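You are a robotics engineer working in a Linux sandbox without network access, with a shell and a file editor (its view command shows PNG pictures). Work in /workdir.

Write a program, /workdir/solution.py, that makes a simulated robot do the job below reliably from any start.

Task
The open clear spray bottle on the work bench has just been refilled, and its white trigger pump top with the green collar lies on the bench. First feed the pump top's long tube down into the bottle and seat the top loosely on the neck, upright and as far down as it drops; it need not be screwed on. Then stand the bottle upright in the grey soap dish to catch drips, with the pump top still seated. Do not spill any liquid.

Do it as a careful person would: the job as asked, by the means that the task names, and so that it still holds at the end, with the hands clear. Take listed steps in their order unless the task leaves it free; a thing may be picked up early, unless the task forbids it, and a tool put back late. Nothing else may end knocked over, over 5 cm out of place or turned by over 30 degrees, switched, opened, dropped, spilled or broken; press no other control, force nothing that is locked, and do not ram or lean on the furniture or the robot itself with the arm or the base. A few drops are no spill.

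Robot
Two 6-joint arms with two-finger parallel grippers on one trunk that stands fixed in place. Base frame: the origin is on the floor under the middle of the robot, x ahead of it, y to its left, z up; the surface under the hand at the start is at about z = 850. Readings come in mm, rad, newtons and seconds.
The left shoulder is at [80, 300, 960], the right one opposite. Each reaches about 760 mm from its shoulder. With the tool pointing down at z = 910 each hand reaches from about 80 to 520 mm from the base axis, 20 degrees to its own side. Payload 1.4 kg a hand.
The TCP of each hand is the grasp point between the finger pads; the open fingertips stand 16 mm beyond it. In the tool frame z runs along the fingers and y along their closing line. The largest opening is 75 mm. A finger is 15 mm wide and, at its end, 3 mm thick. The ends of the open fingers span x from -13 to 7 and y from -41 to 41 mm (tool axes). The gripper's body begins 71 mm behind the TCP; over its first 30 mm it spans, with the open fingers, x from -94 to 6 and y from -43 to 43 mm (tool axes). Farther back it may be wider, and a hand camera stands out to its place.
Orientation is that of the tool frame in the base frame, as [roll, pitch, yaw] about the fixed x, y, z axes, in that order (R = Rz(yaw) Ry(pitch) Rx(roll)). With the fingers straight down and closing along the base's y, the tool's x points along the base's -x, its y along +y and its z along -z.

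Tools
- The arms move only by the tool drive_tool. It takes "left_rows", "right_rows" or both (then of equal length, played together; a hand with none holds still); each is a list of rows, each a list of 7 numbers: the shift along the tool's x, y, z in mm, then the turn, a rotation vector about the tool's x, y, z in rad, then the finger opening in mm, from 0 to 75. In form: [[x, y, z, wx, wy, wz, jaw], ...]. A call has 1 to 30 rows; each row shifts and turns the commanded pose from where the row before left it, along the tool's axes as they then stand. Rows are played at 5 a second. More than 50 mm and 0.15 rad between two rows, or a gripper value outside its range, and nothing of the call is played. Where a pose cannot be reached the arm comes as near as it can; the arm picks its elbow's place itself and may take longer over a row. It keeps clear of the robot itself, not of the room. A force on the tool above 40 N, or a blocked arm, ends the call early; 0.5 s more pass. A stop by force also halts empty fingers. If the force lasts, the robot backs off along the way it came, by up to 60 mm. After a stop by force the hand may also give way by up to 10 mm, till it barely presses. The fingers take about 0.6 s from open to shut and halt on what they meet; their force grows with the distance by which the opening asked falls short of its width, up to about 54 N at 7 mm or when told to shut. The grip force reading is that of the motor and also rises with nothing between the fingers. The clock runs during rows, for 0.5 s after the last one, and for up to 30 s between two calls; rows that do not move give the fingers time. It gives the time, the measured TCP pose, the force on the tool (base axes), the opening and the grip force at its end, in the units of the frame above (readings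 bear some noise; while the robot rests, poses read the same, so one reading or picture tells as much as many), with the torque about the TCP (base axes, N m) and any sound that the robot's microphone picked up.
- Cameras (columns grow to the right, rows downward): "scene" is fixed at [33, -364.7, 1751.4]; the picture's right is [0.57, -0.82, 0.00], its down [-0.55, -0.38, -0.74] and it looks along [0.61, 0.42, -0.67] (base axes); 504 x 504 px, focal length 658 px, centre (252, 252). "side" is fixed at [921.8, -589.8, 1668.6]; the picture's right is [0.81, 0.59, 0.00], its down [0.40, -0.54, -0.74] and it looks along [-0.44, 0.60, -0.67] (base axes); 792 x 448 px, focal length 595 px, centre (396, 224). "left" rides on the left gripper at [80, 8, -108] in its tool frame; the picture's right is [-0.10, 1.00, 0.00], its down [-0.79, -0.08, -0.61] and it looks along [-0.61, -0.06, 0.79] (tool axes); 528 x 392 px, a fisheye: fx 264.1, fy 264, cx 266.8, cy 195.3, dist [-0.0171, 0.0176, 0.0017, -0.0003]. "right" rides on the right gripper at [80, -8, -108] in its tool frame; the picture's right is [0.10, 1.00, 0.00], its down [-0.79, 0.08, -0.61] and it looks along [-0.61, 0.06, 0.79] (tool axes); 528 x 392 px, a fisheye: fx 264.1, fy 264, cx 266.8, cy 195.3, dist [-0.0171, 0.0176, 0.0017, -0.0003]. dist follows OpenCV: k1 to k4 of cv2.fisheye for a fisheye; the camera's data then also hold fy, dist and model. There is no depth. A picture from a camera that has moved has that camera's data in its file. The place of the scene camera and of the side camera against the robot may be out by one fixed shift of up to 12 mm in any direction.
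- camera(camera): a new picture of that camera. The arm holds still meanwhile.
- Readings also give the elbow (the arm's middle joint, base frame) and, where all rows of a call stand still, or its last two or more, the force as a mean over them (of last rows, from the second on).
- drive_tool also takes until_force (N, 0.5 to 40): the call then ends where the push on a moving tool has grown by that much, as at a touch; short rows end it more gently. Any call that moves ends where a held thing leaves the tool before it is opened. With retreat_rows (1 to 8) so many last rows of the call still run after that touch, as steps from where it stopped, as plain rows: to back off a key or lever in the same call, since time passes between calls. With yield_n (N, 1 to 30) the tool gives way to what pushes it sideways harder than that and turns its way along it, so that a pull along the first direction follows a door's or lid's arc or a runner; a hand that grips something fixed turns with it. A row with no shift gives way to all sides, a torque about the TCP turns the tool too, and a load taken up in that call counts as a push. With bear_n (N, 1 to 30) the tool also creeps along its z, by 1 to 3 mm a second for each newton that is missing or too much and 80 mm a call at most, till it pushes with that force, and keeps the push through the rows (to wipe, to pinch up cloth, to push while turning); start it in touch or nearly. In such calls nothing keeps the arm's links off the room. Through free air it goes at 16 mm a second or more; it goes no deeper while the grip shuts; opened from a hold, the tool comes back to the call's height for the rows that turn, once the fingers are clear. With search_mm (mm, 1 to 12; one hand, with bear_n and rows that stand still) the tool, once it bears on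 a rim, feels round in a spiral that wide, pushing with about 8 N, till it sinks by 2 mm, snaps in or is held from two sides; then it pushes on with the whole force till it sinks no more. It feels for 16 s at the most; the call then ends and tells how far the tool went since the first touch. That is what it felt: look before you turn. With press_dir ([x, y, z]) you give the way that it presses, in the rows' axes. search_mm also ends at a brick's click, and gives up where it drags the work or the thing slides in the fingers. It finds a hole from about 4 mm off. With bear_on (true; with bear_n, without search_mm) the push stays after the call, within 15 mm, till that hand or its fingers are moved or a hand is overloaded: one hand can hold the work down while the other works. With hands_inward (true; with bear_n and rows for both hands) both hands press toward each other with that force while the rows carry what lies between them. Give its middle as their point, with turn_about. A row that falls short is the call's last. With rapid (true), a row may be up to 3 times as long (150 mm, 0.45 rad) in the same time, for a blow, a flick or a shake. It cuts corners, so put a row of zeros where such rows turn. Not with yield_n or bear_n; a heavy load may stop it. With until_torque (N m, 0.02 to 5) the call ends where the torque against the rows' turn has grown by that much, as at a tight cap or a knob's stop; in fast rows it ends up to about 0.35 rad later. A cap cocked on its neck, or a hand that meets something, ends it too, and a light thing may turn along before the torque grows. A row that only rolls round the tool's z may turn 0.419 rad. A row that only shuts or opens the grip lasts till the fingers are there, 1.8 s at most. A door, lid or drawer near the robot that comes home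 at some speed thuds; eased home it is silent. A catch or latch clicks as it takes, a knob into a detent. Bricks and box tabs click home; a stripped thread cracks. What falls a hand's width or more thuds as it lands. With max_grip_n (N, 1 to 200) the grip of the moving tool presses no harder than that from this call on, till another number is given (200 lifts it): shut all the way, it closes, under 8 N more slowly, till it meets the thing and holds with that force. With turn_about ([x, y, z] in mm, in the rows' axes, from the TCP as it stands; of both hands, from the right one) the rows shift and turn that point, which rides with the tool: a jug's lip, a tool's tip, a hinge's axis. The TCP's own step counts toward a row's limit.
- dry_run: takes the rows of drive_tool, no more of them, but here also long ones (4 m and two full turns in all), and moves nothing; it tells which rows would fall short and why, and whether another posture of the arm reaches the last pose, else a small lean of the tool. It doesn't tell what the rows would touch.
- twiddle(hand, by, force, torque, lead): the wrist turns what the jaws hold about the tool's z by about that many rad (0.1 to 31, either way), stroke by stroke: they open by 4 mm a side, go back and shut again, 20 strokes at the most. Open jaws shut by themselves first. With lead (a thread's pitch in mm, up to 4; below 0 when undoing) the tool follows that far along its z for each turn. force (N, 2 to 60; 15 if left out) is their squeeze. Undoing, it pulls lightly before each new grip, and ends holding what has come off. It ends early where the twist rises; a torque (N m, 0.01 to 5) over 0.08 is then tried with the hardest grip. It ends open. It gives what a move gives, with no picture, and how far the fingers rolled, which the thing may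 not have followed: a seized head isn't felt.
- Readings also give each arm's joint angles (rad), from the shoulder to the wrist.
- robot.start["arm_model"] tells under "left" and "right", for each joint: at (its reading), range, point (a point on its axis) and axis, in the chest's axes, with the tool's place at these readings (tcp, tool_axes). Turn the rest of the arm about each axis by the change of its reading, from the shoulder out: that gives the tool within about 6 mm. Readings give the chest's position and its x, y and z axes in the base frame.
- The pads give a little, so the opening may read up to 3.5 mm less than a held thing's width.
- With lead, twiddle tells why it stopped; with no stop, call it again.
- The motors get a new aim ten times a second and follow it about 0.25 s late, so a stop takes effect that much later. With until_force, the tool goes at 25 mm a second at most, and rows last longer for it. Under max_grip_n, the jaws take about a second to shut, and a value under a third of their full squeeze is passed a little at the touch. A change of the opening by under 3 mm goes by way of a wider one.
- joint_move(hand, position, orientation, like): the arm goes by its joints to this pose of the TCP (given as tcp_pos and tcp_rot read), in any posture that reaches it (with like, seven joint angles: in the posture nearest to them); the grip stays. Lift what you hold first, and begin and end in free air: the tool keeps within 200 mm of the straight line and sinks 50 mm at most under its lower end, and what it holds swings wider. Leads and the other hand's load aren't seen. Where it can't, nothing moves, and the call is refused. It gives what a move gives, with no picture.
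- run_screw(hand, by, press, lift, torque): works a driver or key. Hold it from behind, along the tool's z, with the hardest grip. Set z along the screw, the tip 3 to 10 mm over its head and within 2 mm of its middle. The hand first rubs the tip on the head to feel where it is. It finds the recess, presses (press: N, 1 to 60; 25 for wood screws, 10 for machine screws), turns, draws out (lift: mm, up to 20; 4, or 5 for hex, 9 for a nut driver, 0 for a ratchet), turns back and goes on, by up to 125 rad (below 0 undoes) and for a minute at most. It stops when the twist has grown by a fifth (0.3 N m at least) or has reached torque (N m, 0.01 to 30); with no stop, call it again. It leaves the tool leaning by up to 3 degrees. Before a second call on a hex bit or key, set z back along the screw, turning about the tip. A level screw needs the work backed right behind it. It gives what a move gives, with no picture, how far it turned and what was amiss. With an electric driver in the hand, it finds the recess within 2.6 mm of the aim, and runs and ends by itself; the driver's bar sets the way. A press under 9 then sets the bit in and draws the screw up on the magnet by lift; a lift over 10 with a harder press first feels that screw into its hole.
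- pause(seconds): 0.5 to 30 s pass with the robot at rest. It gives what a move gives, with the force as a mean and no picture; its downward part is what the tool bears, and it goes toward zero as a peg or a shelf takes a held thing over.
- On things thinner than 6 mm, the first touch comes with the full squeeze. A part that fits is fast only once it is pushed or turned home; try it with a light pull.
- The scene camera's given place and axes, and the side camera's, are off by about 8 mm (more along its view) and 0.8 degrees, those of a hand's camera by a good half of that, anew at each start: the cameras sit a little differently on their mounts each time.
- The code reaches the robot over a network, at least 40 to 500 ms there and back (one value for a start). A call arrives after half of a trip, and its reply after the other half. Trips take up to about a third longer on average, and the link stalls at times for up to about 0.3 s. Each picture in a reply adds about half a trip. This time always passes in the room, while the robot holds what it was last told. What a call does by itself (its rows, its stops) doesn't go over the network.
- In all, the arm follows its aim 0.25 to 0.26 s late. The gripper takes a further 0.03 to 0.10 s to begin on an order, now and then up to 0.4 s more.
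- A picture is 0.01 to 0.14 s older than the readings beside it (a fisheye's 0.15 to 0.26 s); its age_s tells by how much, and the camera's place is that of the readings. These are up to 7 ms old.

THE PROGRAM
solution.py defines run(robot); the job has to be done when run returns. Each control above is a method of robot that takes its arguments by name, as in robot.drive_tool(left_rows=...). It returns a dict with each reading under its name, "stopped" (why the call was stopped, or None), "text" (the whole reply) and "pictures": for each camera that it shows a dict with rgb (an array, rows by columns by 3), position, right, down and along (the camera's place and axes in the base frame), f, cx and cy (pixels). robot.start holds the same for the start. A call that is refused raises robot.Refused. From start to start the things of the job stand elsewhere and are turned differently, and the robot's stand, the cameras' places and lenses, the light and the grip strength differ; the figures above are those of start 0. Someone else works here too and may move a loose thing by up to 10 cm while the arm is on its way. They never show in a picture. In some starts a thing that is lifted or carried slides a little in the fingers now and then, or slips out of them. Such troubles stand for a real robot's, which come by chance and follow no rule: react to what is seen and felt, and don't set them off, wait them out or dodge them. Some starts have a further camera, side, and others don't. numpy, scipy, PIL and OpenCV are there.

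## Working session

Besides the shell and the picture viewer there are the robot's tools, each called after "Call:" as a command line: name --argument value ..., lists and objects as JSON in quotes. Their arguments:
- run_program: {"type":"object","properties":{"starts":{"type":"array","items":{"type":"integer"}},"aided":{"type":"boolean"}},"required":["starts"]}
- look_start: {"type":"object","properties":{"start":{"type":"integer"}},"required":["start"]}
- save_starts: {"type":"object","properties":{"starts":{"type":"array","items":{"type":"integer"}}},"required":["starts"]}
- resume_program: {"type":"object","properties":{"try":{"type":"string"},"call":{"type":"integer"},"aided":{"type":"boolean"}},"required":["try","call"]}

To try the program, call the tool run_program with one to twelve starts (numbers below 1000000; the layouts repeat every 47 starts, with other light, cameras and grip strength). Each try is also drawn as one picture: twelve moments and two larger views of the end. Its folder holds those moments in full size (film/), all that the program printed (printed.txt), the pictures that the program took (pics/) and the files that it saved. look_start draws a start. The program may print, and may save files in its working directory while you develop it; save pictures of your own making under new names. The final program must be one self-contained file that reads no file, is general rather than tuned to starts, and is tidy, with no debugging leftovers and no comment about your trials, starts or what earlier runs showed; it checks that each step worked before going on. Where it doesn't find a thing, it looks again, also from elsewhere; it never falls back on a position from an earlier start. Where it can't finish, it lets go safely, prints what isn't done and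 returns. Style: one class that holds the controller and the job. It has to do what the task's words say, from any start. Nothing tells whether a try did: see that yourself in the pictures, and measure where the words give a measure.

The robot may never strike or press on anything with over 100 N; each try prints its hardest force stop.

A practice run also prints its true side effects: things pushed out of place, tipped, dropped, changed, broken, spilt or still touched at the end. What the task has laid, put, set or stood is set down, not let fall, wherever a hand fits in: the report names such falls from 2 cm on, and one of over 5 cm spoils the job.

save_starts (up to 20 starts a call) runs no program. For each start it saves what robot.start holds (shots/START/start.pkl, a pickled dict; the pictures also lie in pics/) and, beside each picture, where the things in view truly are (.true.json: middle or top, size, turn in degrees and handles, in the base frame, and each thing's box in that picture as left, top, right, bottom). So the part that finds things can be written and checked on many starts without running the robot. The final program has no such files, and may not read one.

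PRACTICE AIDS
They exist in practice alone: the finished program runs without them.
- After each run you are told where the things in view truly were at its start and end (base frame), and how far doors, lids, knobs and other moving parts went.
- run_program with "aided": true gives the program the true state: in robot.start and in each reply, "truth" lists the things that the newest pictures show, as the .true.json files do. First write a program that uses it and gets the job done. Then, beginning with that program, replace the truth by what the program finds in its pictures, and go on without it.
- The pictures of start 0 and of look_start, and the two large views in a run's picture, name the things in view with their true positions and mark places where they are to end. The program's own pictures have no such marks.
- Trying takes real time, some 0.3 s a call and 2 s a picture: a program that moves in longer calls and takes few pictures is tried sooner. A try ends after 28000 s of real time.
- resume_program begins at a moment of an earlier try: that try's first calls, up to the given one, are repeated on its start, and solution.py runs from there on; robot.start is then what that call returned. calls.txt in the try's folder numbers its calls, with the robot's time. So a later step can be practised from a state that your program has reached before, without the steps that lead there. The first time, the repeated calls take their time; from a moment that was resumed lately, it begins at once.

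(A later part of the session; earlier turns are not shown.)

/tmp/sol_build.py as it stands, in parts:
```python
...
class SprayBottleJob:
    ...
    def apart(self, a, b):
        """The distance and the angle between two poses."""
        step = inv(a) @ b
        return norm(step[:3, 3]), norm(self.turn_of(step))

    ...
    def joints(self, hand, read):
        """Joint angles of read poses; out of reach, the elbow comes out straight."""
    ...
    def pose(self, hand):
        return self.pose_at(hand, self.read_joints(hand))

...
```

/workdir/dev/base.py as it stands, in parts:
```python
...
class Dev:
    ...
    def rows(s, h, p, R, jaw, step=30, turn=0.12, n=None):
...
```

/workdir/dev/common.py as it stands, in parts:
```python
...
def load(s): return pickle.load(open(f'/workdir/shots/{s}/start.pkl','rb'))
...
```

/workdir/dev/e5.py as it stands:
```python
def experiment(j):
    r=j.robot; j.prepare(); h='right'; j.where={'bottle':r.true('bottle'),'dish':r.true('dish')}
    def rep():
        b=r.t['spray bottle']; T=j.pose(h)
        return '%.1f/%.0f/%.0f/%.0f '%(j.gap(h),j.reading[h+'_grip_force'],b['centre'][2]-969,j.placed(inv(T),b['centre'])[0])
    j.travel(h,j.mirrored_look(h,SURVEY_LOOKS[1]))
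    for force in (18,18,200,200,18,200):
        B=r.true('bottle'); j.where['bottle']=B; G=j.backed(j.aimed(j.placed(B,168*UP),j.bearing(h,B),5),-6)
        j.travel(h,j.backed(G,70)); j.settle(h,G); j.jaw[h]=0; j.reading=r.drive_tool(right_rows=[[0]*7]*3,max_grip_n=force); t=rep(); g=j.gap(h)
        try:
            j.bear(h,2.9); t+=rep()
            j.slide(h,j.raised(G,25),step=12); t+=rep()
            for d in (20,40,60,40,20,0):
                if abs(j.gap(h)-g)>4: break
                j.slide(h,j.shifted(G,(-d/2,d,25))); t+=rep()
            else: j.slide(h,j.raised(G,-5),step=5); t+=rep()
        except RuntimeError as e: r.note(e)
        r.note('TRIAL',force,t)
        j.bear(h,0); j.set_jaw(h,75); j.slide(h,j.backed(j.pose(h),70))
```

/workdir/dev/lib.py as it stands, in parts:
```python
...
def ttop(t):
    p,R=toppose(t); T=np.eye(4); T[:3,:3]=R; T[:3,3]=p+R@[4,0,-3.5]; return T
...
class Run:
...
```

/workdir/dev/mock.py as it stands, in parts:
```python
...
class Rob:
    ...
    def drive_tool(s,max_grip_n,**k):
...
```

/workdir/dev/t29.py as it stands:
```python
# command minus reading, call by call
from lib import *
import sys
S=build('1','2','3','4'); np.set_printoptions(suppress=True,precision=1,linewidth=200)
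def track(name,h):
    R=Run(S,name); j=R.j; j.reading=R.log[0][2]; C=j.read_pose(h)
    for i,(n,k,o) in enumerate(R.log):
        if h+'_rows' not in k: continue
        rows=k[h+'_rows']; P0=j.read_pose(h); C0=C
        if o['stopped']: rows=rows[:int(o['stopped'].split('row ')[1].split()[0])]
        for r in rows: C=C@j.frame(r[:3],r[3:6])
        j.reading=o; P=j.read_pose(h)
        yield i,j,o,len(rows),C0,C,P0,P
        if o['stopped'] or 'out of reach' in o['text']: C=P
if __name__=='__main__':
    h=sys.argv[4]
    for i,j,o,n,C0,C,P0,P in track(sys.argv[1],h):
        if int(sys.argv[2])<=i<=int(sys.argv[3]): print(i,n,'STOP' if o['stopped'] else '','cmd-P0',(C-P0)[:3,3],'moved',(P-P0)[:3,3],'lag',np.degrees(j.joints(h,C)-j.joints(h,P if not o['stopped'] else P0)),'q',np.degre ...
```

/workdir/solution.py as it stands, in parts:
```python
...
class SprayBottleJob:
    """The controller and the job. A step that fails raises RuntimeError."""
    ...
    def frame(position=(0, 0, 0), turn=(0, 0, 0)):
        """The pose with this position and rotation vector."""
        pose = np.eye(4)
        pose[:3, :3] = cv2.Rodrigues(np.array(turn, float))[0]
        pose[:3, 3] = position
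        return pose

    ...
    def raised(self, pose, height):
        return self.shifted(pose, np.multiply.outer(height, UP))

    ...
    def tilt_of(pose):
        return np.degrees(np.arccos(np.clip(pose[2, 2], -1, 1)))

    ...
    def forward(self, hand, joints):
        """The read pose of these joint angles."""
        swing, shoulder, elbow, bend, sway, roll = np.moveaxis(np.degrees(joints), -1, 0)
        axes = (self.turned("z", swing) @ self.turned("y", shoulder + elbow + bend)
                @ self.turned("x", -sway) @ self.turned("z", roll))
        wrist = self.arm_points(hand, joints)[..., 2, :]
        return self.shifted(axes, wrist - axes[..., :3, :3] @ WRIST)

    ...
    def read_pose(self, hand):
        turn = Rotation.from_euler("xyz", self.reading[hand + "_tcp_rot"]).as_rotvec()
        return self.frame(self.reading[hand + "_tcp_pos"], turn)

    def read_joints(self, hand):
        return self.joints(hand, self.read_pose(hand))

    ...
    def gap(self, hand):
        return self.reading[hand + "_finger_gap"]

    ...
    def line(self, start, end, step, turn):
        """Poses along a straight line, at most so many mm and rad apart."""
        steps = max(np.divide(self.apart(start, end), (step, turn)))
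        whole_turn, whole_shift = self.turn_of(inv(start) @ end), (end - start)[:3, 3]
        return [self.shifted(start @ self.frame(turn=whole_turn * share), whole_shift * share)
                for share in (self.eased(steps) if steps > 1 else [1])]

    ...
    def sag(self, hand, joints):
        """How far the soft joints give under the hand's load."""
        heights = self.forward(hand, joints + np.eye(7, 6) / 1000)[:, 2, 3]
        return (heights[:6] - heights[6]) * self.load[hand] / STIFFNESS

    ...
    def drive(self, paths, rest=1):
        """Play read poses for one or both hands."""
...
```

```bash
cd /workdir/dev; cat > t30.py <<'EOF'
from t29 import *
for d in sorted(glob.glob('/workdir/runs/01[45]*')):
    n=os.path.basename(d); out=[]
    for h in S.SIDE:
        for i,j,o,k,C0,C,P0,P in track(n,h):
            if o['stopped']: out.append((999,i,'STOP',k,round(np.linalg.norm((C-P0)[:3,3])))); break
            out.append((round(np.linalg.norm((C-P)[:3,3]),1),i,np.degrees(j.joints(h,C)-j.joints(h,P))[1:4].round(1).tolist(),round(np.degrees(j.apart(C,P)[1]),1)))
    print(n,*[str(x).replace('np.float64','') for x in sorted(out,reverse=True)[:2]])
for n in ('015_start9','015_start12'):
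    L=Run(S,n).log; print([(i,len([v for v in k.values() if isinstance(v,list)][0]),round(o['clock']-[x[2]['clock'] for x in L[:i] if 'clock' in x[2]][-1],1)) for i,(a,k,o) in enumerate(L) if o.get('stopped')])
print(L[234][2]['text'])
EOF
python t30.py | cut -c1-400
```

```text
014_start0 ((53.7), 448, [-2.3, -2.0, -2.8], (7.1)) ((52.2), 449, [-2.3, -1.9, -2.6], (6.8))
014_start10 ((44.7), 139, [-2.5, -1.4, -2.4], (6.5)) ((42.9), 140, [-2.4, -1.4, -2.2], (6.2))
014_start17 ((55.1), 57, [-3.0, -0.6, -3.5], (7.0)) ((51.7), 56, [-2.4, -1.0, -3.2], (6.7))
014_start22 ((62.1), 153, [-2.5, -2.1, -3.3], (7.9)) ((56.5), 154, [-1.8, -2.4, -3.2], (7.5))
014_start27 ((29.7), 73, [-1.2, -1.3, -2.6], (5.0)) ((29.2), 63, [-1.5, -1.3, -2.0], (4.8))
014_start45 ((49.3), 170, [-2.7, -0.2, -4.1], (6.9)) ((48.1), 171, [-2.8, -0.1, -3.6], (6.4))
014_start7 ((49.7), 191, [-2.2, -1.2, -3.5], (6.9)) ((47.5), 183, [-2.4, -1.2, -2.9], (6.5))
014_start88 ((49.0), 83, [3.9, 3.0, -2.7], (4.2)) ((40.1), 213, [-1.6, -1.6, -2.9], (6.1))
015_start1 ((50.5), 139, [-2.2, -1.8, -2.8], (6.8)) ((49.8), 138, [-2.0, -2.1, -2.6], (6.8))
015_start11 ((53.6), 58, [-2.2, -1.8, -2.5], (6.6)) ((50.7), 59, [-1.9, -1.8, -2.8], (6.5))
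015_start12 (999, 234, 'STOP', 4, 68) ((50.6), 59, [-2.3, -1.4, -2.9], (6.6))
015_start13 ((46.8), 138, [-2.2, -1.5, -2.8], (6.5)) ((41.5), 150, [-1.1, -1.8, -3.4], (6.3))
015_start14 ((54.2), 178, [-2.6, -1.5, -2.6], (6.7)) ((54.1), 179, [-2.6, -1.4, -2.9], (6.8))
015_start2 ((46.5), 137, [-2.6, -0.5, -3.7], (6.8)) ((45.0), 145, [-2.2, -1.3, -2.7], (6.2))
015_start235 ((54.7), 161, [-2.6, -1.2, -3.5], (7.3)) ((54.3), 162, [-2.8, -0.7, -3.8], (7.4))
015_start3 ((8.5), 72, [1.2, -0.2, 0.4], (0.9)) ((7.8), 62, [-0.8, -0.3, 0.0], (1.1))
015_start5 ((37.9), 137, [-1.8, -1.1, -3.0], (5.9)) ((36.2), 142, [-1.9, -1.0, -3.1], (5.8))
015_start6 ((43.4), 57, [-2.4, -1.1, -2.1], (5.7)) ((41.8), 62, [-2.0, -0.5, -4.1], (6.5))
015_start74 ((34.0), 283, [-1.3, -0.8, -3.6], (5.7)) ((31.5), 279, [-1.9, -1.0, -2.6], (5.3))
015_start9 (999, 137, 'STOP', 4, 64) ((35.2), 136, [-1.2, -0.8, -3.7], (5.7))
[(137, 4, 1.9), (140, 3, 1.8), (143, 2, 1.6), (269, 4, 2.0), (323, 4, 2.0), (325, 7, 2.6), (327, 2, 1.5)]
[(234, 4, 1.9), (300, 7, 2.5), (302, 7, 2.4), (305, 2, 1.5), (308, 2, 1.5), (310, 7, 2.5)]
clock: 274.4
left_tcp_pos: [641.2, 108.6, 1060.9]
left_tcp_rot: [-2.904, 1.543, 3.046]
left_force: [-0.3, 0.4, -1.3]
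left_ft_torque: [-0.03, -0.09, -0.03]
left_finger_gap: 43.3
left_grip_force: 14.8
left_joint angles: [0.312, 0.454, 0.0, 1.705, -0.56, 1.55, 0.005]
left_elbow: [188.9, 257.8, 1196.9]
right_tcp_pos: [586.0, -72.8, 1025.0]
right_tcp_rot: [3.038, 1.258, -2.197]
right_force: [-0.3, 0.0, 0.2]
right_ft_torque: [-0.02, -0.04, 0.04]
right_finger_gap: 74.9
right_grip_force: 0.0
right_joint angles: [0.218, 0.518, 0.0, 1.45, 0.047, 0.787, -0.293]
right_elbow: [207.0, -267.0, 1189.0]
left joints allow a turn about the tool's z of: [1.92, -1.92]
chest position: [-0.1, -0.0, 959.9]
chest axes: [[1.0, 0.0, 0.0], [0.0, 1.0, 0.0], [0.0, 0.0, 1.0]]
stops so far: 1
stopped in row 4 (left hand): the arm was blocked; the commanded pose is now the measured one
```

```bash
cd /workdir/dev; sed -n 135,139p ../runs/015_start9/calls.txt | cut -c1-150; python - <<'EOF'
from t29 import *
for i,j,o,k,C0,C,P0,P in track('015_start9','right'):
    if i==136: break
src=''.join(open(f).read() for f in sorted(glob.glob('parts/*')))
src+='''
def run(robot):
    np.set_printoptions(suppress=True,precision=1)
    j=SprayBottleJob(robot); h='right'; C=np.array(%r); j.command[h]=C; j.jaw[h]=0; j.load[h]=2.9
    def say(t): print(t,round(j.reading['clock'],1),j.reading[h+'_tcp_pos'],'lag',(j.command[h]-j.read_pose(h))[:3,3],j.reading[h+'_force'],j.gap(h),j.reading[h+'_grip_force'])
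    def up(n):
        for k in range(n):
            try: j.drive({h:[j.raised(j.command[h],4)]}); say('up')
            except RuntimeError: say('STOP'); return
    up(8)
    for lift in (0,15):
        q=j.joints(h,j.raised(j.read_pose(h),lift)); T=j.forward(h,q+j.sag(h,q))
        try:
            j.reading=robot.joint_move(hand=h,position=T[:3,3].tolist(),orientation=Rotation.from_matrix(T[:3,:3]).as_euler('xyz').tolist()); j.command[h]=T; say('jm'); print(j.reading['stopped'],j.reading['text'].split('stops so far')[1])
        except robot.Refused as e: print(e)
    up(3)
    robot.camera(camera='left'); robot.camera(camera='right'); robot.camera(camera='scene')
'''%C.tolist()
open('../solution.py','w').write(src)
EOF
```

```text
135 178.7 s drive_tool
136 181.0 s drive_tool
137 182.9 s drive_tool
138 185.5 s drive_tool
139 187.6 s drive_tool
```

Call:
resume_program --try "015_start9" --call 136 --aided true

```text
start 9: the program crashed; ended at 191 s after 9 calls; force stops 0; side effects: spray bench is still touched; picture: runs/016_start9/film.png
truly, at the start (base frame, mm): spray head middle [463.0, -55.0, 883.0], turned -91.0 degrees; spray bottle middle [677.0, -113.0, 969.0], turned -21.0 degrees; soap dish middle [580.0, 87.0, 862.0], turned 143.0 degrees; spray nozzle middle [462.0, -182.0, 859.0], turned to 90.0 degrees (shut 0.0, open 90.0); trigger middle [462.0, -148.0, 868.0], turned to -0.0 degrees (shut 0.0, open 19.0); left bench drawer middle [621.0, 407.0, 712.0], slid to 0.0 (shut 0.0, open 340.0); measuring jug middle [705.0, -370.0, 922.0], turned -120.0 degrees; middle bench drawer middle [621.0, -120.0, 712.0], slid to 0.0 (shut 0.0, open 340.0); scouring sponge middle [750.0, 450.0, 865.0]; bottle brush middle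 [589.0, -700.0, 882.0], turned -88.0 degrees; right bench drawer middle [621.0, -647.0, 712.0], slid to 0.0 (shut 0.0, open 340.0)
truly, at the end (base frame, mm): spray head middle [679.0, -113.0, 1022.0], turned 17.0 degrees; spray bottle middle [678.0, -113.0, 988.0], turned -21.0 degrees; soap dish middle [580.0, 87.0, 862.0], turned 143.0 degrees; trigger middle [710.0, -103.0, 1111.0], turned to -0.0 degrees (shut 0.0, open 19.0); plastic tumbler middle [884.0, -230.0, 896.0], turned -90.0 degrees; measuring jug middle [705.0, -370.0, 922.0], turned -120.0 degrees; vial cap middle [970.0, -50.0, 904.0], turned -90.0 degrees; middle bench drawer middle [621.0, -120.0, 712.0], slid to 0.0 (shut 0.0, open 340.0); oil vial middle [970.0, -50.0, 879.0], turned -90.0 degrees; funnel middle [950.0, 170.0, 912.0], turned -90.0 degrees; open refill pouch middle [934.0, -450.0, 975.0], turned 0.0 degrees
truly, parts that move: spray nozzle turns from 0 (shut) to 90 (open) degrees: 90 at the start, 90 to 90 on the way, 90 at the end; trigger turns from 0 (shut) to 19 (open) degrees: -0 at the start, -0 to -0 on the way, -0 at the end; left bench drawer slides from 0 (shut) to 340 (open) mm: 0 at the start, 0 to 0 on the way, 0 at the end; middle bench drawer slides from 0 (shut) to 340 (open) mm: 0 at the start, 0 to 0 on the way, 0 at the end; right bench drawer slides from 0 (shut) to 340 (open) mm: 0 at the start, 0 to 0 on the way, 0 at the end; utility room light switch turns from -7 (shut) to 7 (open) degrees: 7 at the start, 7 to 7 on the way, 7 at the end; bathroom light switch turns from -7 (shut) to 7 (open) degrees: 7 at the start, 7 to 7 on the way, 7 at the end
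up 182.1 [671.0, -112.3, 1048.3] lag [ 0.5  0.1 39. ] [-2.1, -0.4, -3.1] 40.8 16.4
up 183.2 [671.0, -112.2, 1047.3] lag [ 0.5  0.  44. ] [-2.0, -1.2, -4.9] 40.8 17.1
up 184.2 [671.8, -112.4, 1048.7] lag [-0.3  0.2 46.6] [-1.4, -0.4, -5.1] 40.8 17.1
up 185.4 [671.9, -111.8, 1048.8] lag [-0.4 -0.4 50.5] [-0.4, -0.1, -5.5] 40.8 16.7
up 186.5 [672.9, -111.1, 1053.1] lag [-1.4 -1.1 50.2] [-1.0, -1.2, -6.0] 40.8 16.8
up 187.6 [672.8, -111.8, 1057.7] lag [-1.3 -0.4 49.6] [0.1, 0.2, -5.1] 40.8 17.0
up 188.7 [672.9, -111.8, 1061.7] lag [-1.4 -0.4 49.6] [0.1, 0.6, -4.8] 40.8 17.1
up 189.8 [673.7, -111.3, 1064.5] lag [-2.2 -0.9 50.8] [-0.9, -0.2, -4.7] 40.8 17.3
jm 190.6 [673.8, -110.2, 1065.3] lag [-0.2 -1.2 38.7] [-3.1, -2.2, -2.8] 40.8 17.2
Traceback (most recent call last):
  File "solution.py", line 1403, in run
    j.reading=robot.joint_move(hand=h,position=T[:3,3].tolist(),orientation=Rotation.from_matrix(T[:3,:3]).as_euler('xyz').tolist()); j.command[h]=T; say('jm'); print(j.reading['stopped'],j.reading['text'].split('stops so far')[1])
                                                                                                                                                                                            ~~~~~~~~~~~~~~~~~~~~~~~~~~~~~~~~~~~~~~~^^^
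IndexError: list index out of range
```

```bash
cd /workdir/dev; cat > t30.py <<'EOF'
from t29 import *
N=lambda A:round(np.linalg.norm(A[:3,3]))
out=[]
for d in sorted(glob.glob('/workdir/runs/01[45]*')):
    n=os.path.basename(d)
    for h in S.SIDE:
        for i,j,o,k,C0,C,P0,P in track(n,h):
            if o['stopped']: print('STOP',n,i,'rows',k,'cmd',N(C-C0),'lag0',N(C0-P0),'F',o[h+'_force']); continue
            if N(C-P)>40 and N(C-P)-N(C0-P0)>6: out.append((N(C-P)-N(C0-P0),N(C-C0),N(P-P0),N(C-P),k))
print('growth,cmd,moved,lag,rows'); print(*sorted(out,reverse=True)[:60])
EOF
python t30.py | sed 's/, /,/g'
```

```text
STOP 015_start12 234 rows 4 cmd 32 lag0 36 F [-0.3,0.4,-1.3]
STOP 015_start12 300 rows 7 cmd 36 lag0 5 F [0.1,-0.2,-0.8]
STOP 015_start12 302 rows 7 cmd 41 lag0 0 F [-0.3,0.2,-1.2]
STOP 015_start12 305 rows 2 cmd 10 lag0 29 F [-0.5,-1.4,0.2]
STOP 015_start12 308 rows 2 cmd 18 lag0 29 F [-0.5,-0.3,-1.0]
STOP 015_start12 310 rows 7 cmd 41 lag0 0 F [0.7,-0.2,-1.3]
STOP 015_start9 137 rows 4 cmd 29 lag0 35 F [-0.7,-0.1,-0.5]
STOP 015_start9 140 rows 3 cmd 25 lag0 27 F [-0.8,0.2,-0.4]
STOP 015_start9 143 rows 2 cmd 18 lag0 23 F [-0.2,-0.3,-0.3]
STOP 015_start9 269 rows 4 cmd 32 lag0 24 F [-0.1,0.1,-0.5]
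STOP 015_start9 323 rows 4 cmd 30 lag0 26 F [-0.4,0.9,-1.1]
STOP 015_start9 325 rows 7 cmd 40 lag0 0 F [0.6,-0.1,-0.6]
STOP 015_start9 327 rows 2 cmd 8 lag0 34 F [0.2,0.8,-1.2]
growth,cmd,moved,lag,rows
(70,71,16,72,9) (44,89,45,49,7) (28,29,3,60,6) (27,30,3,43,17) (26,28,2,86,5) (23,95,91,48,11) (22,25,3,62,3) (22,10,18,49,2) (19,24,6,54,3) (18,75,77,44,14) (17,24,7,50,3) (17,23,6,54,3) (17,22,6,55,3) (17,22,6,52,3) (17,22,6,51,3) (17,20,3,45,3) (16,27,12,48,3) (15,32,18,50,4) (15,29,13,43,4) (13,31,18,54,4) (12,61,49,42,8) (12,27,15,46,4) (12,12,1,42,2) (11,82,83,42,20) (11,33,23,47,4) (11,14,2,44,3) (11,12,2,43,2) (10,32,22,46,5) (10,15,4,41,4) (10,12,1,42,3) (9,37,28,50,5) (9,36,27,50,5) (9,31,23,45,4) (9,29,20,41,4) (8,38,30,45,5) (8,31,22,45,4) (8,27,19,41,4) (7,8,1,41,2)
```

```bash
cd /workdir/dev; python - <<'EOF'
s=open('../solution.py').read()
s=s[:s.index('    def up(n):')]+'''    def jm(q):
        T=j.forward(h,q+j.sag(h,q))
        j.reading=robot.joint_move(hand=h,position=T[:3,3].tolist(),orientation=Rotation.from_matrix(T[:3,:3]).as_euler('xyz').tolist()); j.command[h]=T; say(' jm %s'%j.reading['stopped'])
    def mv(*steps):
        q=j.read_joints(h)
        try: j.drive({h:[j.raised(j.command[h],d) for d in np.cumsum(steps)]},rest=0); say(steps)
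        except RuntimeError: say(str(steps)+'STOP'); jm(q)
    mv(7,15,7,0); mv(8,0); mv(8,0); mv(8,0); mv(7,15,7,0,0,-10); mv(7,15,7); mv(7,15,7,0,0,0,0); mv(4,4,4,4,4,4,4,0); mv(-7,-15,-15,-7,0); mv(7,15,7,0)
    jm(j.joints(h,j.raised(j.read_pose(h),30)))
'''
s=s.replace("j.reading[h+'_tcp_pos'],'lag',(j.command[h]-j.read_pose(h))[:3,3],j.reading[h+'_force'],j.gap(h),j.reading[h+'_grip_force'])","j.reading[h+'_tcp_pos'][2],'lag %.0f'%(j.command[h]-j.read_pose(h))[2,3],j.reading[h+'_force'][2])")
open('../solution.py','w').write(s)
EOF
```

```text
(no output)
```

Call:
resume_program --try "015_start9" --call 136 --aided true

```text
start 9: the program ran to its end; ended at 197 s after 11 calls; force stops 0; side effects: spray bench is still touched; picture: runs/017_start9/film.png
truly, at the start (base frame, mm): spray head middle [463.0, -55.0, 883.0], turned -91.0 degrees; spray bottle middle [677.0, -113.0, 969.0], turned -21.0 degrees; soap dish middle [580.0, 87.0, 862.0], turned 143.0 degrees; spray nozzle middle [462.0, -182.0, 859.0], turned to 90.0 degrees (shut 0.0, open 90.0); trigger middle [462.0, -148.0, 868.0], turned to -0.0 degrees (shut 0.0, open 19.0); left bench drawer middle [621.0, 407.0, 712.0], slid to 0.0 (shut 0.0, open 340.0); measuring jug middle [705.0, -370.0, 922.0], turned -120.0 degrees; middle bench drawer middle [621.0, -120.0, 712.0], slid to 0.0 (shut 0.0, open 340.0); scouring sponge middle [750.0, 450.0, 865.0]; bottle brush middle [589.0, -700.0, 882.0], turned -88.0 degrees; right bench drawer middle [621.0, -647.0, 712.0], slid to 0.0 (shut 0.0, open 340.0)
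truly, at the end (base frame, mm): spray head middle [681.0, -112.0, 1186.0], turned 17.0 degrees; spray bottle middle [682.0, -112.0, 1152.0], turned -21.0 degrees; soap dish middle [580.0, 87.0, 862.0], turned 143.0 degrees; trigger middle [708.0, -104.0, 1277.0], turned to -0.0 degrees (shut 0.0, open 19.0); spray nozzle middle [721.0, -100.0, 1309.0], turned to 90.0 degrees (shut 0.0, open 90.0); measuring jug middle [705.0, -370.0, 922.0], turned -120.0 degrees; plastic tumbler middle [884.0, -230.0, 896.0], turned -90.0 degrees; vial cap middle [970.0, -50.0, 904.0], turned -90.0 degrees; oil vial middle [970.0, -50.0, 879.0], turned -90.0 degrees; mouthwash bottle middle [1070.0, -160.0, 1448.0], turned -89.0 degrees; shower gel bottle middle [1070.0, -40.0, 1430.0], turned -98.0 degrees
truly, parts that move: spray nozzle turns from 0 (shut) to 90 (open) degrees: 90 at the start, 90 to 90 on the way, 90 at the end; trigger turns from 0 (shut) to 19 (open) degrees: -0 at the start, -0 to -0 on the way, -0 at the end; left bench drawer slides from 0 (shut) to 340 (open) mm: 0 at the start, 0 to 0 on the way, 0 at the end; middle bench drawer slides from 0 (shut) to 340 (open) mm: 0 at the start, 0 to 0 on the way, 0 at the end; right bench drawer slides from 0 (shut) to 340 (open) mm: 0 at the start, 0 to 0 on the way, 0 at the end
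(7, 15, 7, 0) 182.4 1061.0 lag 51 -6.3
(8, 0) 183.5 1071.6 lag 49 -5.8
(8, 0) 184.6 1078.2 lag 50 -6.4
(8, 0) 185.7 1086.3 lag 50 -6.2
(7, 15, 7, 0, 0, -10) 187.6 1116.5 lag 39 -1.5
(7, 15, 7) 188.9 1135.5 lag 49 -5.4
(7, 15, 7, 0, 0, 0, 0) 191.0 1166.5 lag 47 -4.3
(4, 4, 4, 4, 4, 4, 4, 0) 193.2 1205.4 lag 36 -5.6
(-7, -15, -15, -7, 0) 194.9 1152.0 lag 45 -0.5
(7, 15, 7, 0) 196.4 1185.1 lag 41 -6.1
 jm None 197.4 1229.7 lag 25 -8.6
```

```bash
cd /workdir/dev; python - <<'EOF'
from t29 import *
R=Run(S,'015_start9'); rows=np.array(R.log[137][1]['right_rows']); print(rows.round(4).tolist())
for n,h in (('015_start9','right'),('015_start12','left')):
  for i,j,o,k,C0,C,P0,P in track(n,h):
    if o['stopped']: print(i,'cmd pitch %.1f'%(j.tilt_of(C)-90),'read pitch %.2f'%(j.tilt_of(P0)-90),end='; ')
s=open('../solution.py').read()
s=s[:s.index('    def mv(*steps):')]+'''    rows=np.array(%r)
    def go(rows,t):
        for r in rows: j.command[h]=j.command[h]@j.frame(r[:3],r[3:6])
        j.reading=robot.drive_tool(right_rows=rows.tolist(),max_grip_n=18.0); say(t+' %%s rot %%.1f'%%(bool(j.reading['stopped']),np.degrees(j.apart(j.command[h],j.read_pose(h))[1])))
        j.reading=robot.joint_move(hand=h,position=j.raised(C,-15)[:3,3].tolist(),orientation=Rotation.from_matrix(C[:3,:3]).as_euler('xyz').tolist()); j.command[h]=j.raised(C,-15)
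        j.drive({h:j.line(j.command[h],C,4,1)})
    go(rows,'exact'); go(rows,'exact'); go(rows*[1,1,1,0,0,0,1],'norot'); go(rows[:3],'norest'); go(np.repeat(rows,2,0)/2,'slow'); go(rows,'exact'); go(rows[[0,1,2,3,3,3]],'long')
'''%rows.tolist()
open('../solution.py','w').write(s)
EOF
```

```text
[[-10.7561, -0.8369, 1.553, 0.0008, -0.0101, 0.0002, 0.0], [-12.7098, -0.9887, 1.8507, 0.0007, -0.0085, 0.0001, 0.0], [-5.2087, -0.4053, 0.7536, 0.0, -0.0005, 0.0, 0.0], [-0.0, 0.0, -0.0, -0.0, 0.0, 0.0, 0.0]]
137 cmd pitch -11.8 read pitch -5.05; 140 cmd pitch -9.2 read pitch -4.49; 143 cmd pitch -7.9 read pitch -4.28; 269 cmd pitch -16.3 read pitch -11.67; 323 cmd pitch -16.1 read pitch -11.73; 325 cmd pitch -15.2 read pitch -9.10; 327 cmd pitch -12.0 read pitch -6.90; 234 cmd pitch -9.0 read pitch -2.27; 300 cmd pitch -16.1 read pitch -10.09; 302 cmd pitch -14.2 read pitch -8.27; 305 cmd pitch -13.3 read pitch -9.66; 308 cmd pitch -13.0 read pitch -8.89; 310 cmd pitch -12.1 read pitch -6.14; 
```

Call:
resume_program --try "015_start9" --call 136 --aided true

```text
start 9: the program ran to its end; ended at 214 s after 21 calls; force stops 0; side effects: spray bench is still touched; picture: runs/018_start9/film.png
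truly, at the start (base frame, mm): spray head middle [463.0, -55.0, 883.0], turned -91.0 degrees; spray bottle middle [677.0, -113.0, 969.0], turned -21.0 degrees; soap dish middle [580.0, 87.0, 862.0], turned 143.0 degrees; spray nozzle middle [462.0, -182.0, 859.0], turned to 90.0 degrees (shut 0.0, open 90.0); trigger middle [462.0, -148.0, 868.0], turned to -0.0 degrees (shut 0.0, open 19.0); left bench drawer middle [621.0, 407.0, 712.0], slid to 0.0 (shut 0.0, open 340.0); measuring jug middle [705.0, -370.0, 922.0], turned -120.0 degrees; middle bench drawer middle [621.0, -120.0, 712.0], slid to 0.0 (shut 0.0, open 340.0); scouring sponge middle [750.0, 450.0, 865.0]; bottle brush middle [589.0, -700.0, 882.0], turned -88.0 degrees; right bench drawer middle [621.0, -647.0, 712.0], slid to 0.0 (shut 0.0, open 340.0)
truly, at the end (base frame, mm): spray head middle [676.0, -114.0, 1004.0], turned 17.0 degrees; spray bottle middle [676.0, -114.0, 970.0], turned -21.0 degrees; soap dish middle [580.0, 87.0, 862.0], turned 143.0 degrees; trigger middle [706.0, -105.0, 1094.0], turned to -0.0 degrees (shut 0.0, open 19.0); spray nozzle middle [719.0, -101.0, 1126.0], turned to 90.0 degrees (shut 0.0, open 90.0); plastic tumbler middle [884.0, -230.0, 896.0], turned -90.0 degrees; measuring jug middle [705.0, -370.0, 922.0], turned -120.0 degrees; middle bench drawer middle [621.0, -120.0, 712.0], slid to 0.0 (shut 0.0, open 340.0); vial cap middle [970.0, -50.0, 904.0], turned -90.0 degrees; oil vial middle [970.0, -50.0, 879.0], turned -90.0 degrees; funnel middle [950.0, 170.0, 912.0], turned -90.0 degrees; open refill pouch middle [934.0, -450.0, 975.0], turned 0.0 degrees
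truly, parts that move: spray nozzle turns from 0 (shut) to 90 (open) degrees: 90 at the start, 90 to 90 on the way, 90 at the end; trigger turns from 0 (shut) to 19 (open) degrees: -0 at the start, -0 to -0 on the way, -0 at the end; left bench drawer slides from 0 (shut) to 340 (open) mm: 0 at the start, 0 to 0 on the way, 0 at the end; middle bench drawer slides from 0 (shut) to 340 (open) mm: 0 at the start, 0 to 0 on the way, 0 at the end; right bench drawer slides from 0 (shut) to 340 (open) mm: 0 at the start, 0 to 0 on the way, 0 at the end
exact False rot 7.0 182.4 1062.2 lag 50 -5.1
exact False rot 7.0 187.0 1061.3 lag 51 -6.1
norot False rot 6.8 191.4 1061.8 lag 51 -5.3
norest False rot 6.9 195.7 1063.3 lag 49 -5.2
slow False rot 6.7 200.9 1063.0 lag 49 -5.6
exact False rot 6.7 205.5 1062.0 lag 50 -6.3
long False rot 7.0 210.4 1062.7 lag 50 -5.9
```

```bash
cd /workdir/dev; cat > t30.py <<'EOF'
from t29 import *
N=lambda A:round(np.linalg.norm(A[:3,3]))
out=[]
for d in sorted(glob.glob('/workdir/runs/01[2345]*')):
    n=os.path.basename(d)
    if not os.path.exists(d+'/dev.pkl'): continue
    for h in S.SIDE:
        F0=np.zeros(3)
        for i,j,o,k,C0,C,P0,P in track(n,h):
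            if o['stopped']: break
            if N(C-P)>50: out.append((round(np.linalg.norm(o[h+'_force']),1).item(),N(C-P),n[9:]))
print(*sorted(out)[:40],len(out))
EOF
python t30.py | sed "s/, /,/g; s/'//g"
```

```text
(3.5,55,235) (4.1,55,17) (4.5,52,141) (4.5,52,47) (4.6,51,0) (4.6,51,141) (4.8,52,0) (4.8,52,47) (4.9,51,141) (4.9,51,47) (4.9,54,188) (4.9,54,235) (4.9,54,94) (5.0,52,188) (5.0,54,0) (5.2,51,12) (5.2,52,0) (5.3,52,47) (5.3,53,188) (5.3,57,22) (5.4,51,141) (5.4,54,11) (5.5,52,17) (5.5,53,0) (5.5,53,94) (5.5,54,14) (5.6,62,22) (6.0,52,188) (6.1,54,14) (6.2,52,0) (6.3,53,0) (9.2,52,141) (9.4,51,11) (9.7,51,188) (10.1,55,188) 35
```

```bash
cd /workdir/dev; cat > t30.py <<'EOF'
from t29 import *
A=[]
for d in sorted(glob.glob('/workdir/runs/01[2345]*')):
    n=os.path.basename(d)
    if not os.path.exists(d+'/dev.pkl'): continue
    for h in S.SIDE:
        for i,j,o,k,C0,C,P0,P in track(n,h):
            if o['stopped'] or 'out of reach' in o['text']: break
            b=o['truth'].get('spray bottle')
            if b and 38<j.gap(h)<47 and o[h+'_grip_force']>10 and b['foot_top_z'][0]>862:
                q=j.joints(h,P); j.load[h]=2.9 if 'spray head' not in o['truth'] or o['truth']['spray head']['centre'][2]>950 else 2.6
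                A.append(np.degrees([j.joints(h,C)-q,j.sag(h,q),q-j.joints(h,P0)]))
A=np.array(A); print(len(A))
for k in range(6):
    m=abs(A[:,2,k])>.3; X=np.c_[A[m,1,k],np.sign(A[m,2,k])]; c=np.linalg.lstsq(X,A[m,0,k],rcond=None)[0]; print(k,m.sum(),'sag x%.2f fric %.2f'%tuple(c),'res %.2f'%(X@c-A[m,0,k]).std(),'mean sag %.1f'%X[:,0].mean())
EOF
python t30.py; awk '$1>=58 && $1<=80' ../runs/015_start3/dbg.txt | cut -c1-190;  awk '$1>=99 && $1<=135' ../runs/015_start6/dbg.txt | cut -c1-190; awk '$1>=117 && $1<=150' ../runs/015_start12/dbg.txt | cut -c1-190
```

```text
475
0 224 sag x0.00 fric 0.17 res 0.12 mean sag 0.0
1 300 sag x0.96 fric 0.87 res 0.32 mean sag -1.2
2 343 sag x1.09 fric 0.57 res 0.39 mean sag -0.9
3 339 sag x0.87 fric 0.48 res 0.46 mean sag -3.4
4 274 sag x0.81 fric 0.30 res 0.25 mean sag 0.0
5 116 sag x3.85 fric 0.16 res 0.23 mean sag 0.0
58 confirm top err 0.5 -2.4 -0.3 / 0 0 -3 moved 0.4 q 0.80 0.79
60 pick top right gap 31.7 [-0.2 -0.9 -9.1] [  0.7  -8.  -11.8] err -0.0 -2.4 -0.3 / -0 0 -3
62 lift 110 err -0.6 1.5 0.0 / 10 -57 2
64 check_hold [-5.3  0.8 -6.8] [ -3.6  49.5 -13.9] err 1.5 -3.7 -1.7 / -0 -1 -1  q 0.32 0.33 0.32 0.40 0.27 0.47 0.32 0.50 0.36 0.43 0.43 0.38 0.21
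66 lift 110 err 1.7 -3.3 -2.0 / -0 -1 -2
72 lower 0.2 TRUE bottle [625. -91. 850.] tilt 0 top-b [-153.5   28.5   48.8] tilt 80
75    !! None ['heard: thud, thud']
75 release TRUE bottle [625. -91. 850.] tilt 0
75 advance False t=108.5
99 pick top right gap 31.7 [-0.4 -2.6 -7.2] [  0.5  -8.  -12.5] err -0.9 -1.8 -1.9 / -1 -0 -0
101 lift 110 err -0.6 1.7 -2.4 / 13 -51 4
103 check_hold [-4.6 -1.1 -7. ] [ -6.3  44.4 -16.5] err 0.9 -2.4 -2.2 / 1 0 -0  q 0.34 0.38 0.34 0.44 0.25 0.37 0.26 0.52 0.30 0.39 0.42 0.37 0.42
105 lift 110 err 1.1 -2.6 -2.2 / 0 0 -0
109 lower -0.2 TRUE bottle [593. -31. 850.] tilt 0 top-b [-125.4  -32.    48.4] tilt 79
112 release TRUE bottle [593. -31. 850.] tilt 0 top-b [-110.2  -54.7   18.2] tilt 96
112 advance False t=149.9
123 locate bottle True [590.9 -30.1 845.6] err -2.1 0.9 -4.4 / -3 q 0.77
123 locate dish True [624.  130.9 846. ] err -1.0 -0.1 -4.0 / 0 q 0.79
123 locate_top True [483.9 -87.  863.6] ? depth -1.0 q 0.84 0.45
123 map_clutter (np.float64(315.0), 432)
127 confirm bottle err -2.2 1.6 -4.2 / -3 moved 1.9 q 0.78 0.75
130 confirm bottle err -2.2 1.2 -4.0 / -3 moved 2.4 q 0.74 0.73
133 confirm bottle err -1.6 1.1 -3.7 / -4 moved 2.5 q 0.72 0.70
117 pick top right gap 31.2 [  0.1   0.2 -12.2] [  1.7 -16.1 -11.3] err 2.2 0.9 0.1 / -0 -0 -4
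119 lift 110 err 1.8 1.7 0.0 / -0 -1 -4
121 check_hold [ -0.8   1.1 -12.9] [  1.8 -16.2  -9.4] err 2.7 0.8 0.7 / 0 -1 -2  q 0.69
121 plan_feeding right [24.  36.4 13. ]
127 confirm bottle err -0.6 -1.6 0.3 / -0 moved 3.1 q 0.66 0.65
127 check_hold [ -0.4   1.1 -19.3] [ 1.  -8.4 -9.9] err 4.4 -1.2 -1.0 / 0 -0 -7  q 0.70
131 confirm bottle err -0.6 -1.6 0.3 / -0 moved 1.9 q 0.66
131 check_hold [ -0.2   0.9 -20.4] [ 0.9 -8.2 -8.5] err 4.1 -1.8 -1.4 / 0 -0 -5 tip [-10.5  -5.3  15.2] q 0.66
134 confirm bottle err -0.6 -1.6 0.3 / -0 moved 1.9 q 0.65
134 check_hold [  0.3   0.7 -20.4] [ 0.7 -8.  -3. ] err 2.9 -0.5 -1.7 / 0 0 0 tip [-5.1 -3.8  8.6] q 0.65
138 confirm bottle err -0.6 -1.6 0.3 / -0 moved 2.7 q 0.65
138 check_hold [  0.    0.3 -20.3] [ 0.4 -7.7 -0.3] err 3.7 -1.1 -1.8 / 0 0 3 tip [  1.4   0.5 -21.6] q 0.60 0.61 0.60 0.40 0.39 0.32 0.22 0.25 0.18 0.29 0.19 0.27 0.16
143 confirm bottle err -0.6 -1.6 0.3 / -0 moved 2.1 q 0.65
143 check_hold [ -0.2   0.4 -19.9] [ 0.3 -6.1 -4. ] err 3.8 -0.4 -1.0 / 0 2 -1  q 0.62
143 advance!FAILED FAILED t=162.5
144 recover False
148 locate bottle True [471.8   2.9 851.6] err -1.2 -1.1 1.6 / 1 q 0.82
150 locate bottle True [472.    2.6 852.2] err -1.0 -1.4 2.2 / -0 q 0.75
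```

```bash
cd /workdir/dev; python - <<'EOF'
from t29 import *
for n,ids in (('015_start3',(60,62,70,71,72,73,74,75)),('015_start6',(109,110,111,112))):
    R=Run(S,n); j=R.j
    for i in ids:
        o=R.log[i][2]; j.reading=o; t=o['truth']; P=j.pose('right')
        try: T=ttop(t); s='%s x %s z %s'%(T[:3,3],T[:3,0].round(2).tolist(),T[:3,2].round(2).tolist())
        except KeyError: s=str(t.get('spray head',{}).get('centre'))
        print(i,P[:3,3],'z',P[:3,2].round(2).tolist(),'y',P[:3,1].round(2).tolist(),j.gap('right'),'|',s)
EOF
grep -h "tip \[" ../runs/015*/dbg.txt | sed 's/.*tip //; s/ q.*//' | tr -s ' ' | awk -F'[][ ]+' '$4>0 && $4<12 {printf "%s,%s  ",$2,$3}'; echo; grep -h "pick\|lower" ../runs/015_start6/dbg.txt | cut -c1-70 | sed -n 5,16p
```

```text
60 [ 489.1 -135.7  888.9] z [0.15, -0.05, -0.99] y [0.99, 0.01, 0.15] 31.7 | [ 486.8 -133.1  898.1] x [-0.01, -0.19, -0.98] z [-0.02, -0.98, 0.19]
62 [ 487.9 -135.3  950.6] z [0.14, -0.05, -0.99] y [0.99, 0.01, 0.14] 32.8 | [ 486.4 -136.6  959.5] x [-0.12, 0.72, -0.68] z [0.07, -0.68, -0.73]
70 [467.6 -57.1 905.1] z [-0.19, 0.86, -0.47] y [-0.97, -0.09, 0.23] 32.0 | [469.8 -64.1 912. ] x [-0.03, 0.16, -0.99] z [-0.01, 0.99, 0.16]
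71 [470.  -56.5 906.4] z [-0.18, 0.86, -0.47] y [-0.97, -0.09, 0.22] 32.0 | [471.5 -63.5 912.9] x [-0.02, 0.17, -0.99] z [-0.02, 0.99, 0.17]
72 [469.3 -55.1 891.4] z [-0.18, 0.87, -0.46] y [-0.97, -0.09, 0.21] 32.0 | [471.5 -62.5 898.8] x [-0.01, 0.18, -0.98] z [-0.02, 0.98, 0.18]
73 [469.1 -54.6 891.9] z [-0.18, 0.87, -0.46] y [-0.97, -0.09, 0.21] 32.0 | [471.5 -62.5 898.8] x [-0.01, 0.18, -0.98] z [-0.02, 0.98, 0.18]
74 [469.2 -54.6 891.9] z [-0.18, 0.87, -0.46] y [-0.97, -0.09, 0.21] 56.2 | [460.3 -63.7 897.6] x [0.22, 0.19, -0.96] z [-0.06, 0.98, 0.18]
75 [ 481.5 -114.8  925.2] z [-0.18, 0.87, -0.46] y [-0.97, -0.09, 0.21] 56.2 | [376.0, -120.0, 128.0]
109 [468.1 -55.5 891.8] z [0.0, 0.85, -0.53] y [-0.94, 0.18, 0.28] 32.0 | [467.6 -63.  898.4] x [0.09, 0.17, -0.98] z [0.23, 0.96, 0.18]
110 [468.  -54.8 892.2] z [0.01, 0.85, -0.53] y [-0.94, 0.18, 0.28] 32.0 | [467.6 -63.  898.4] x [0.09, 0.17, -0.98] z [0.23, 0.96, 0.18]
111 [467.9 -54.7 892.2] z [0.01, 0.85, -0.53] y [-0.94, 0.18, 0.28] 55.9 | [478.4 -65.9 897.6] x [-0.13, 0.23, -0.97] z [0.27, 0.94, 0.19]
112 [ 466.5 -114.   924.4] z [0.0, 0.85, -0.53] y [-0.94, 0.19, 0.29] 55.9 | [482.8 -85.7 868.2] x [-0.52, 0.85, -0.09] z [0.85, 0.51, -0.11]
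-3.2,-4.5  -5.1,-3.8  -7.2,1.4  -12.3,3.1  -5.2,-0.9  -5.6,-1.7  -6.5,-0.6  -0.5,0.5  0.5,-0.7  
138 pick bottle left gap 44.2 [172.1   1.   -6.1] [ 0.2  0.1 90. ] err
150 lower -2.3 TRUE bottle [468.  56. 849.] tilt 1 top-b [  14.8 -141.
179 pick bottle left gap 44.2 [172.5   0.7  -7.2] [ 0.2 -0.1 90.4] err
190 lower -2.2 TRUE bottle [469.  56. 851.] tilt 2 top-b [  13.8 -141.
218 pick bottle left gap 44.2 [171.2   0.8  -7.1] [ 0.4 -0.3 89.8] err
260 pick bottle left gap 43.9 [171.7  -0.3  -5.9] [ 0.1 -0.2 90. ] err
271 lower -2.5 TRUE bottle [468.  62. 850.] tilt 2 top-b [  14.8 -147.
297 pick bottle left gap 44.2 [173.    0.4  -7.1] [ 0.3  0.2 89.5] err
308 lower -3.0 TRUE bottle [468.  60. 850.] tilt 2 top-b [  14.8 -145.
336 pick bottle left gap 43.9 [171.6  -0.2  -6.8] [ 0.2 -0.1 90. ] err
347 lower -1.9 TRUE bottle [467.  60. 850.] tilt 2 top-b [  15.8 -145.
375 pick bottle left gap 43.9 [171.2   1.4  -7.9] [ 0.5 -0.1 90.8] err
```

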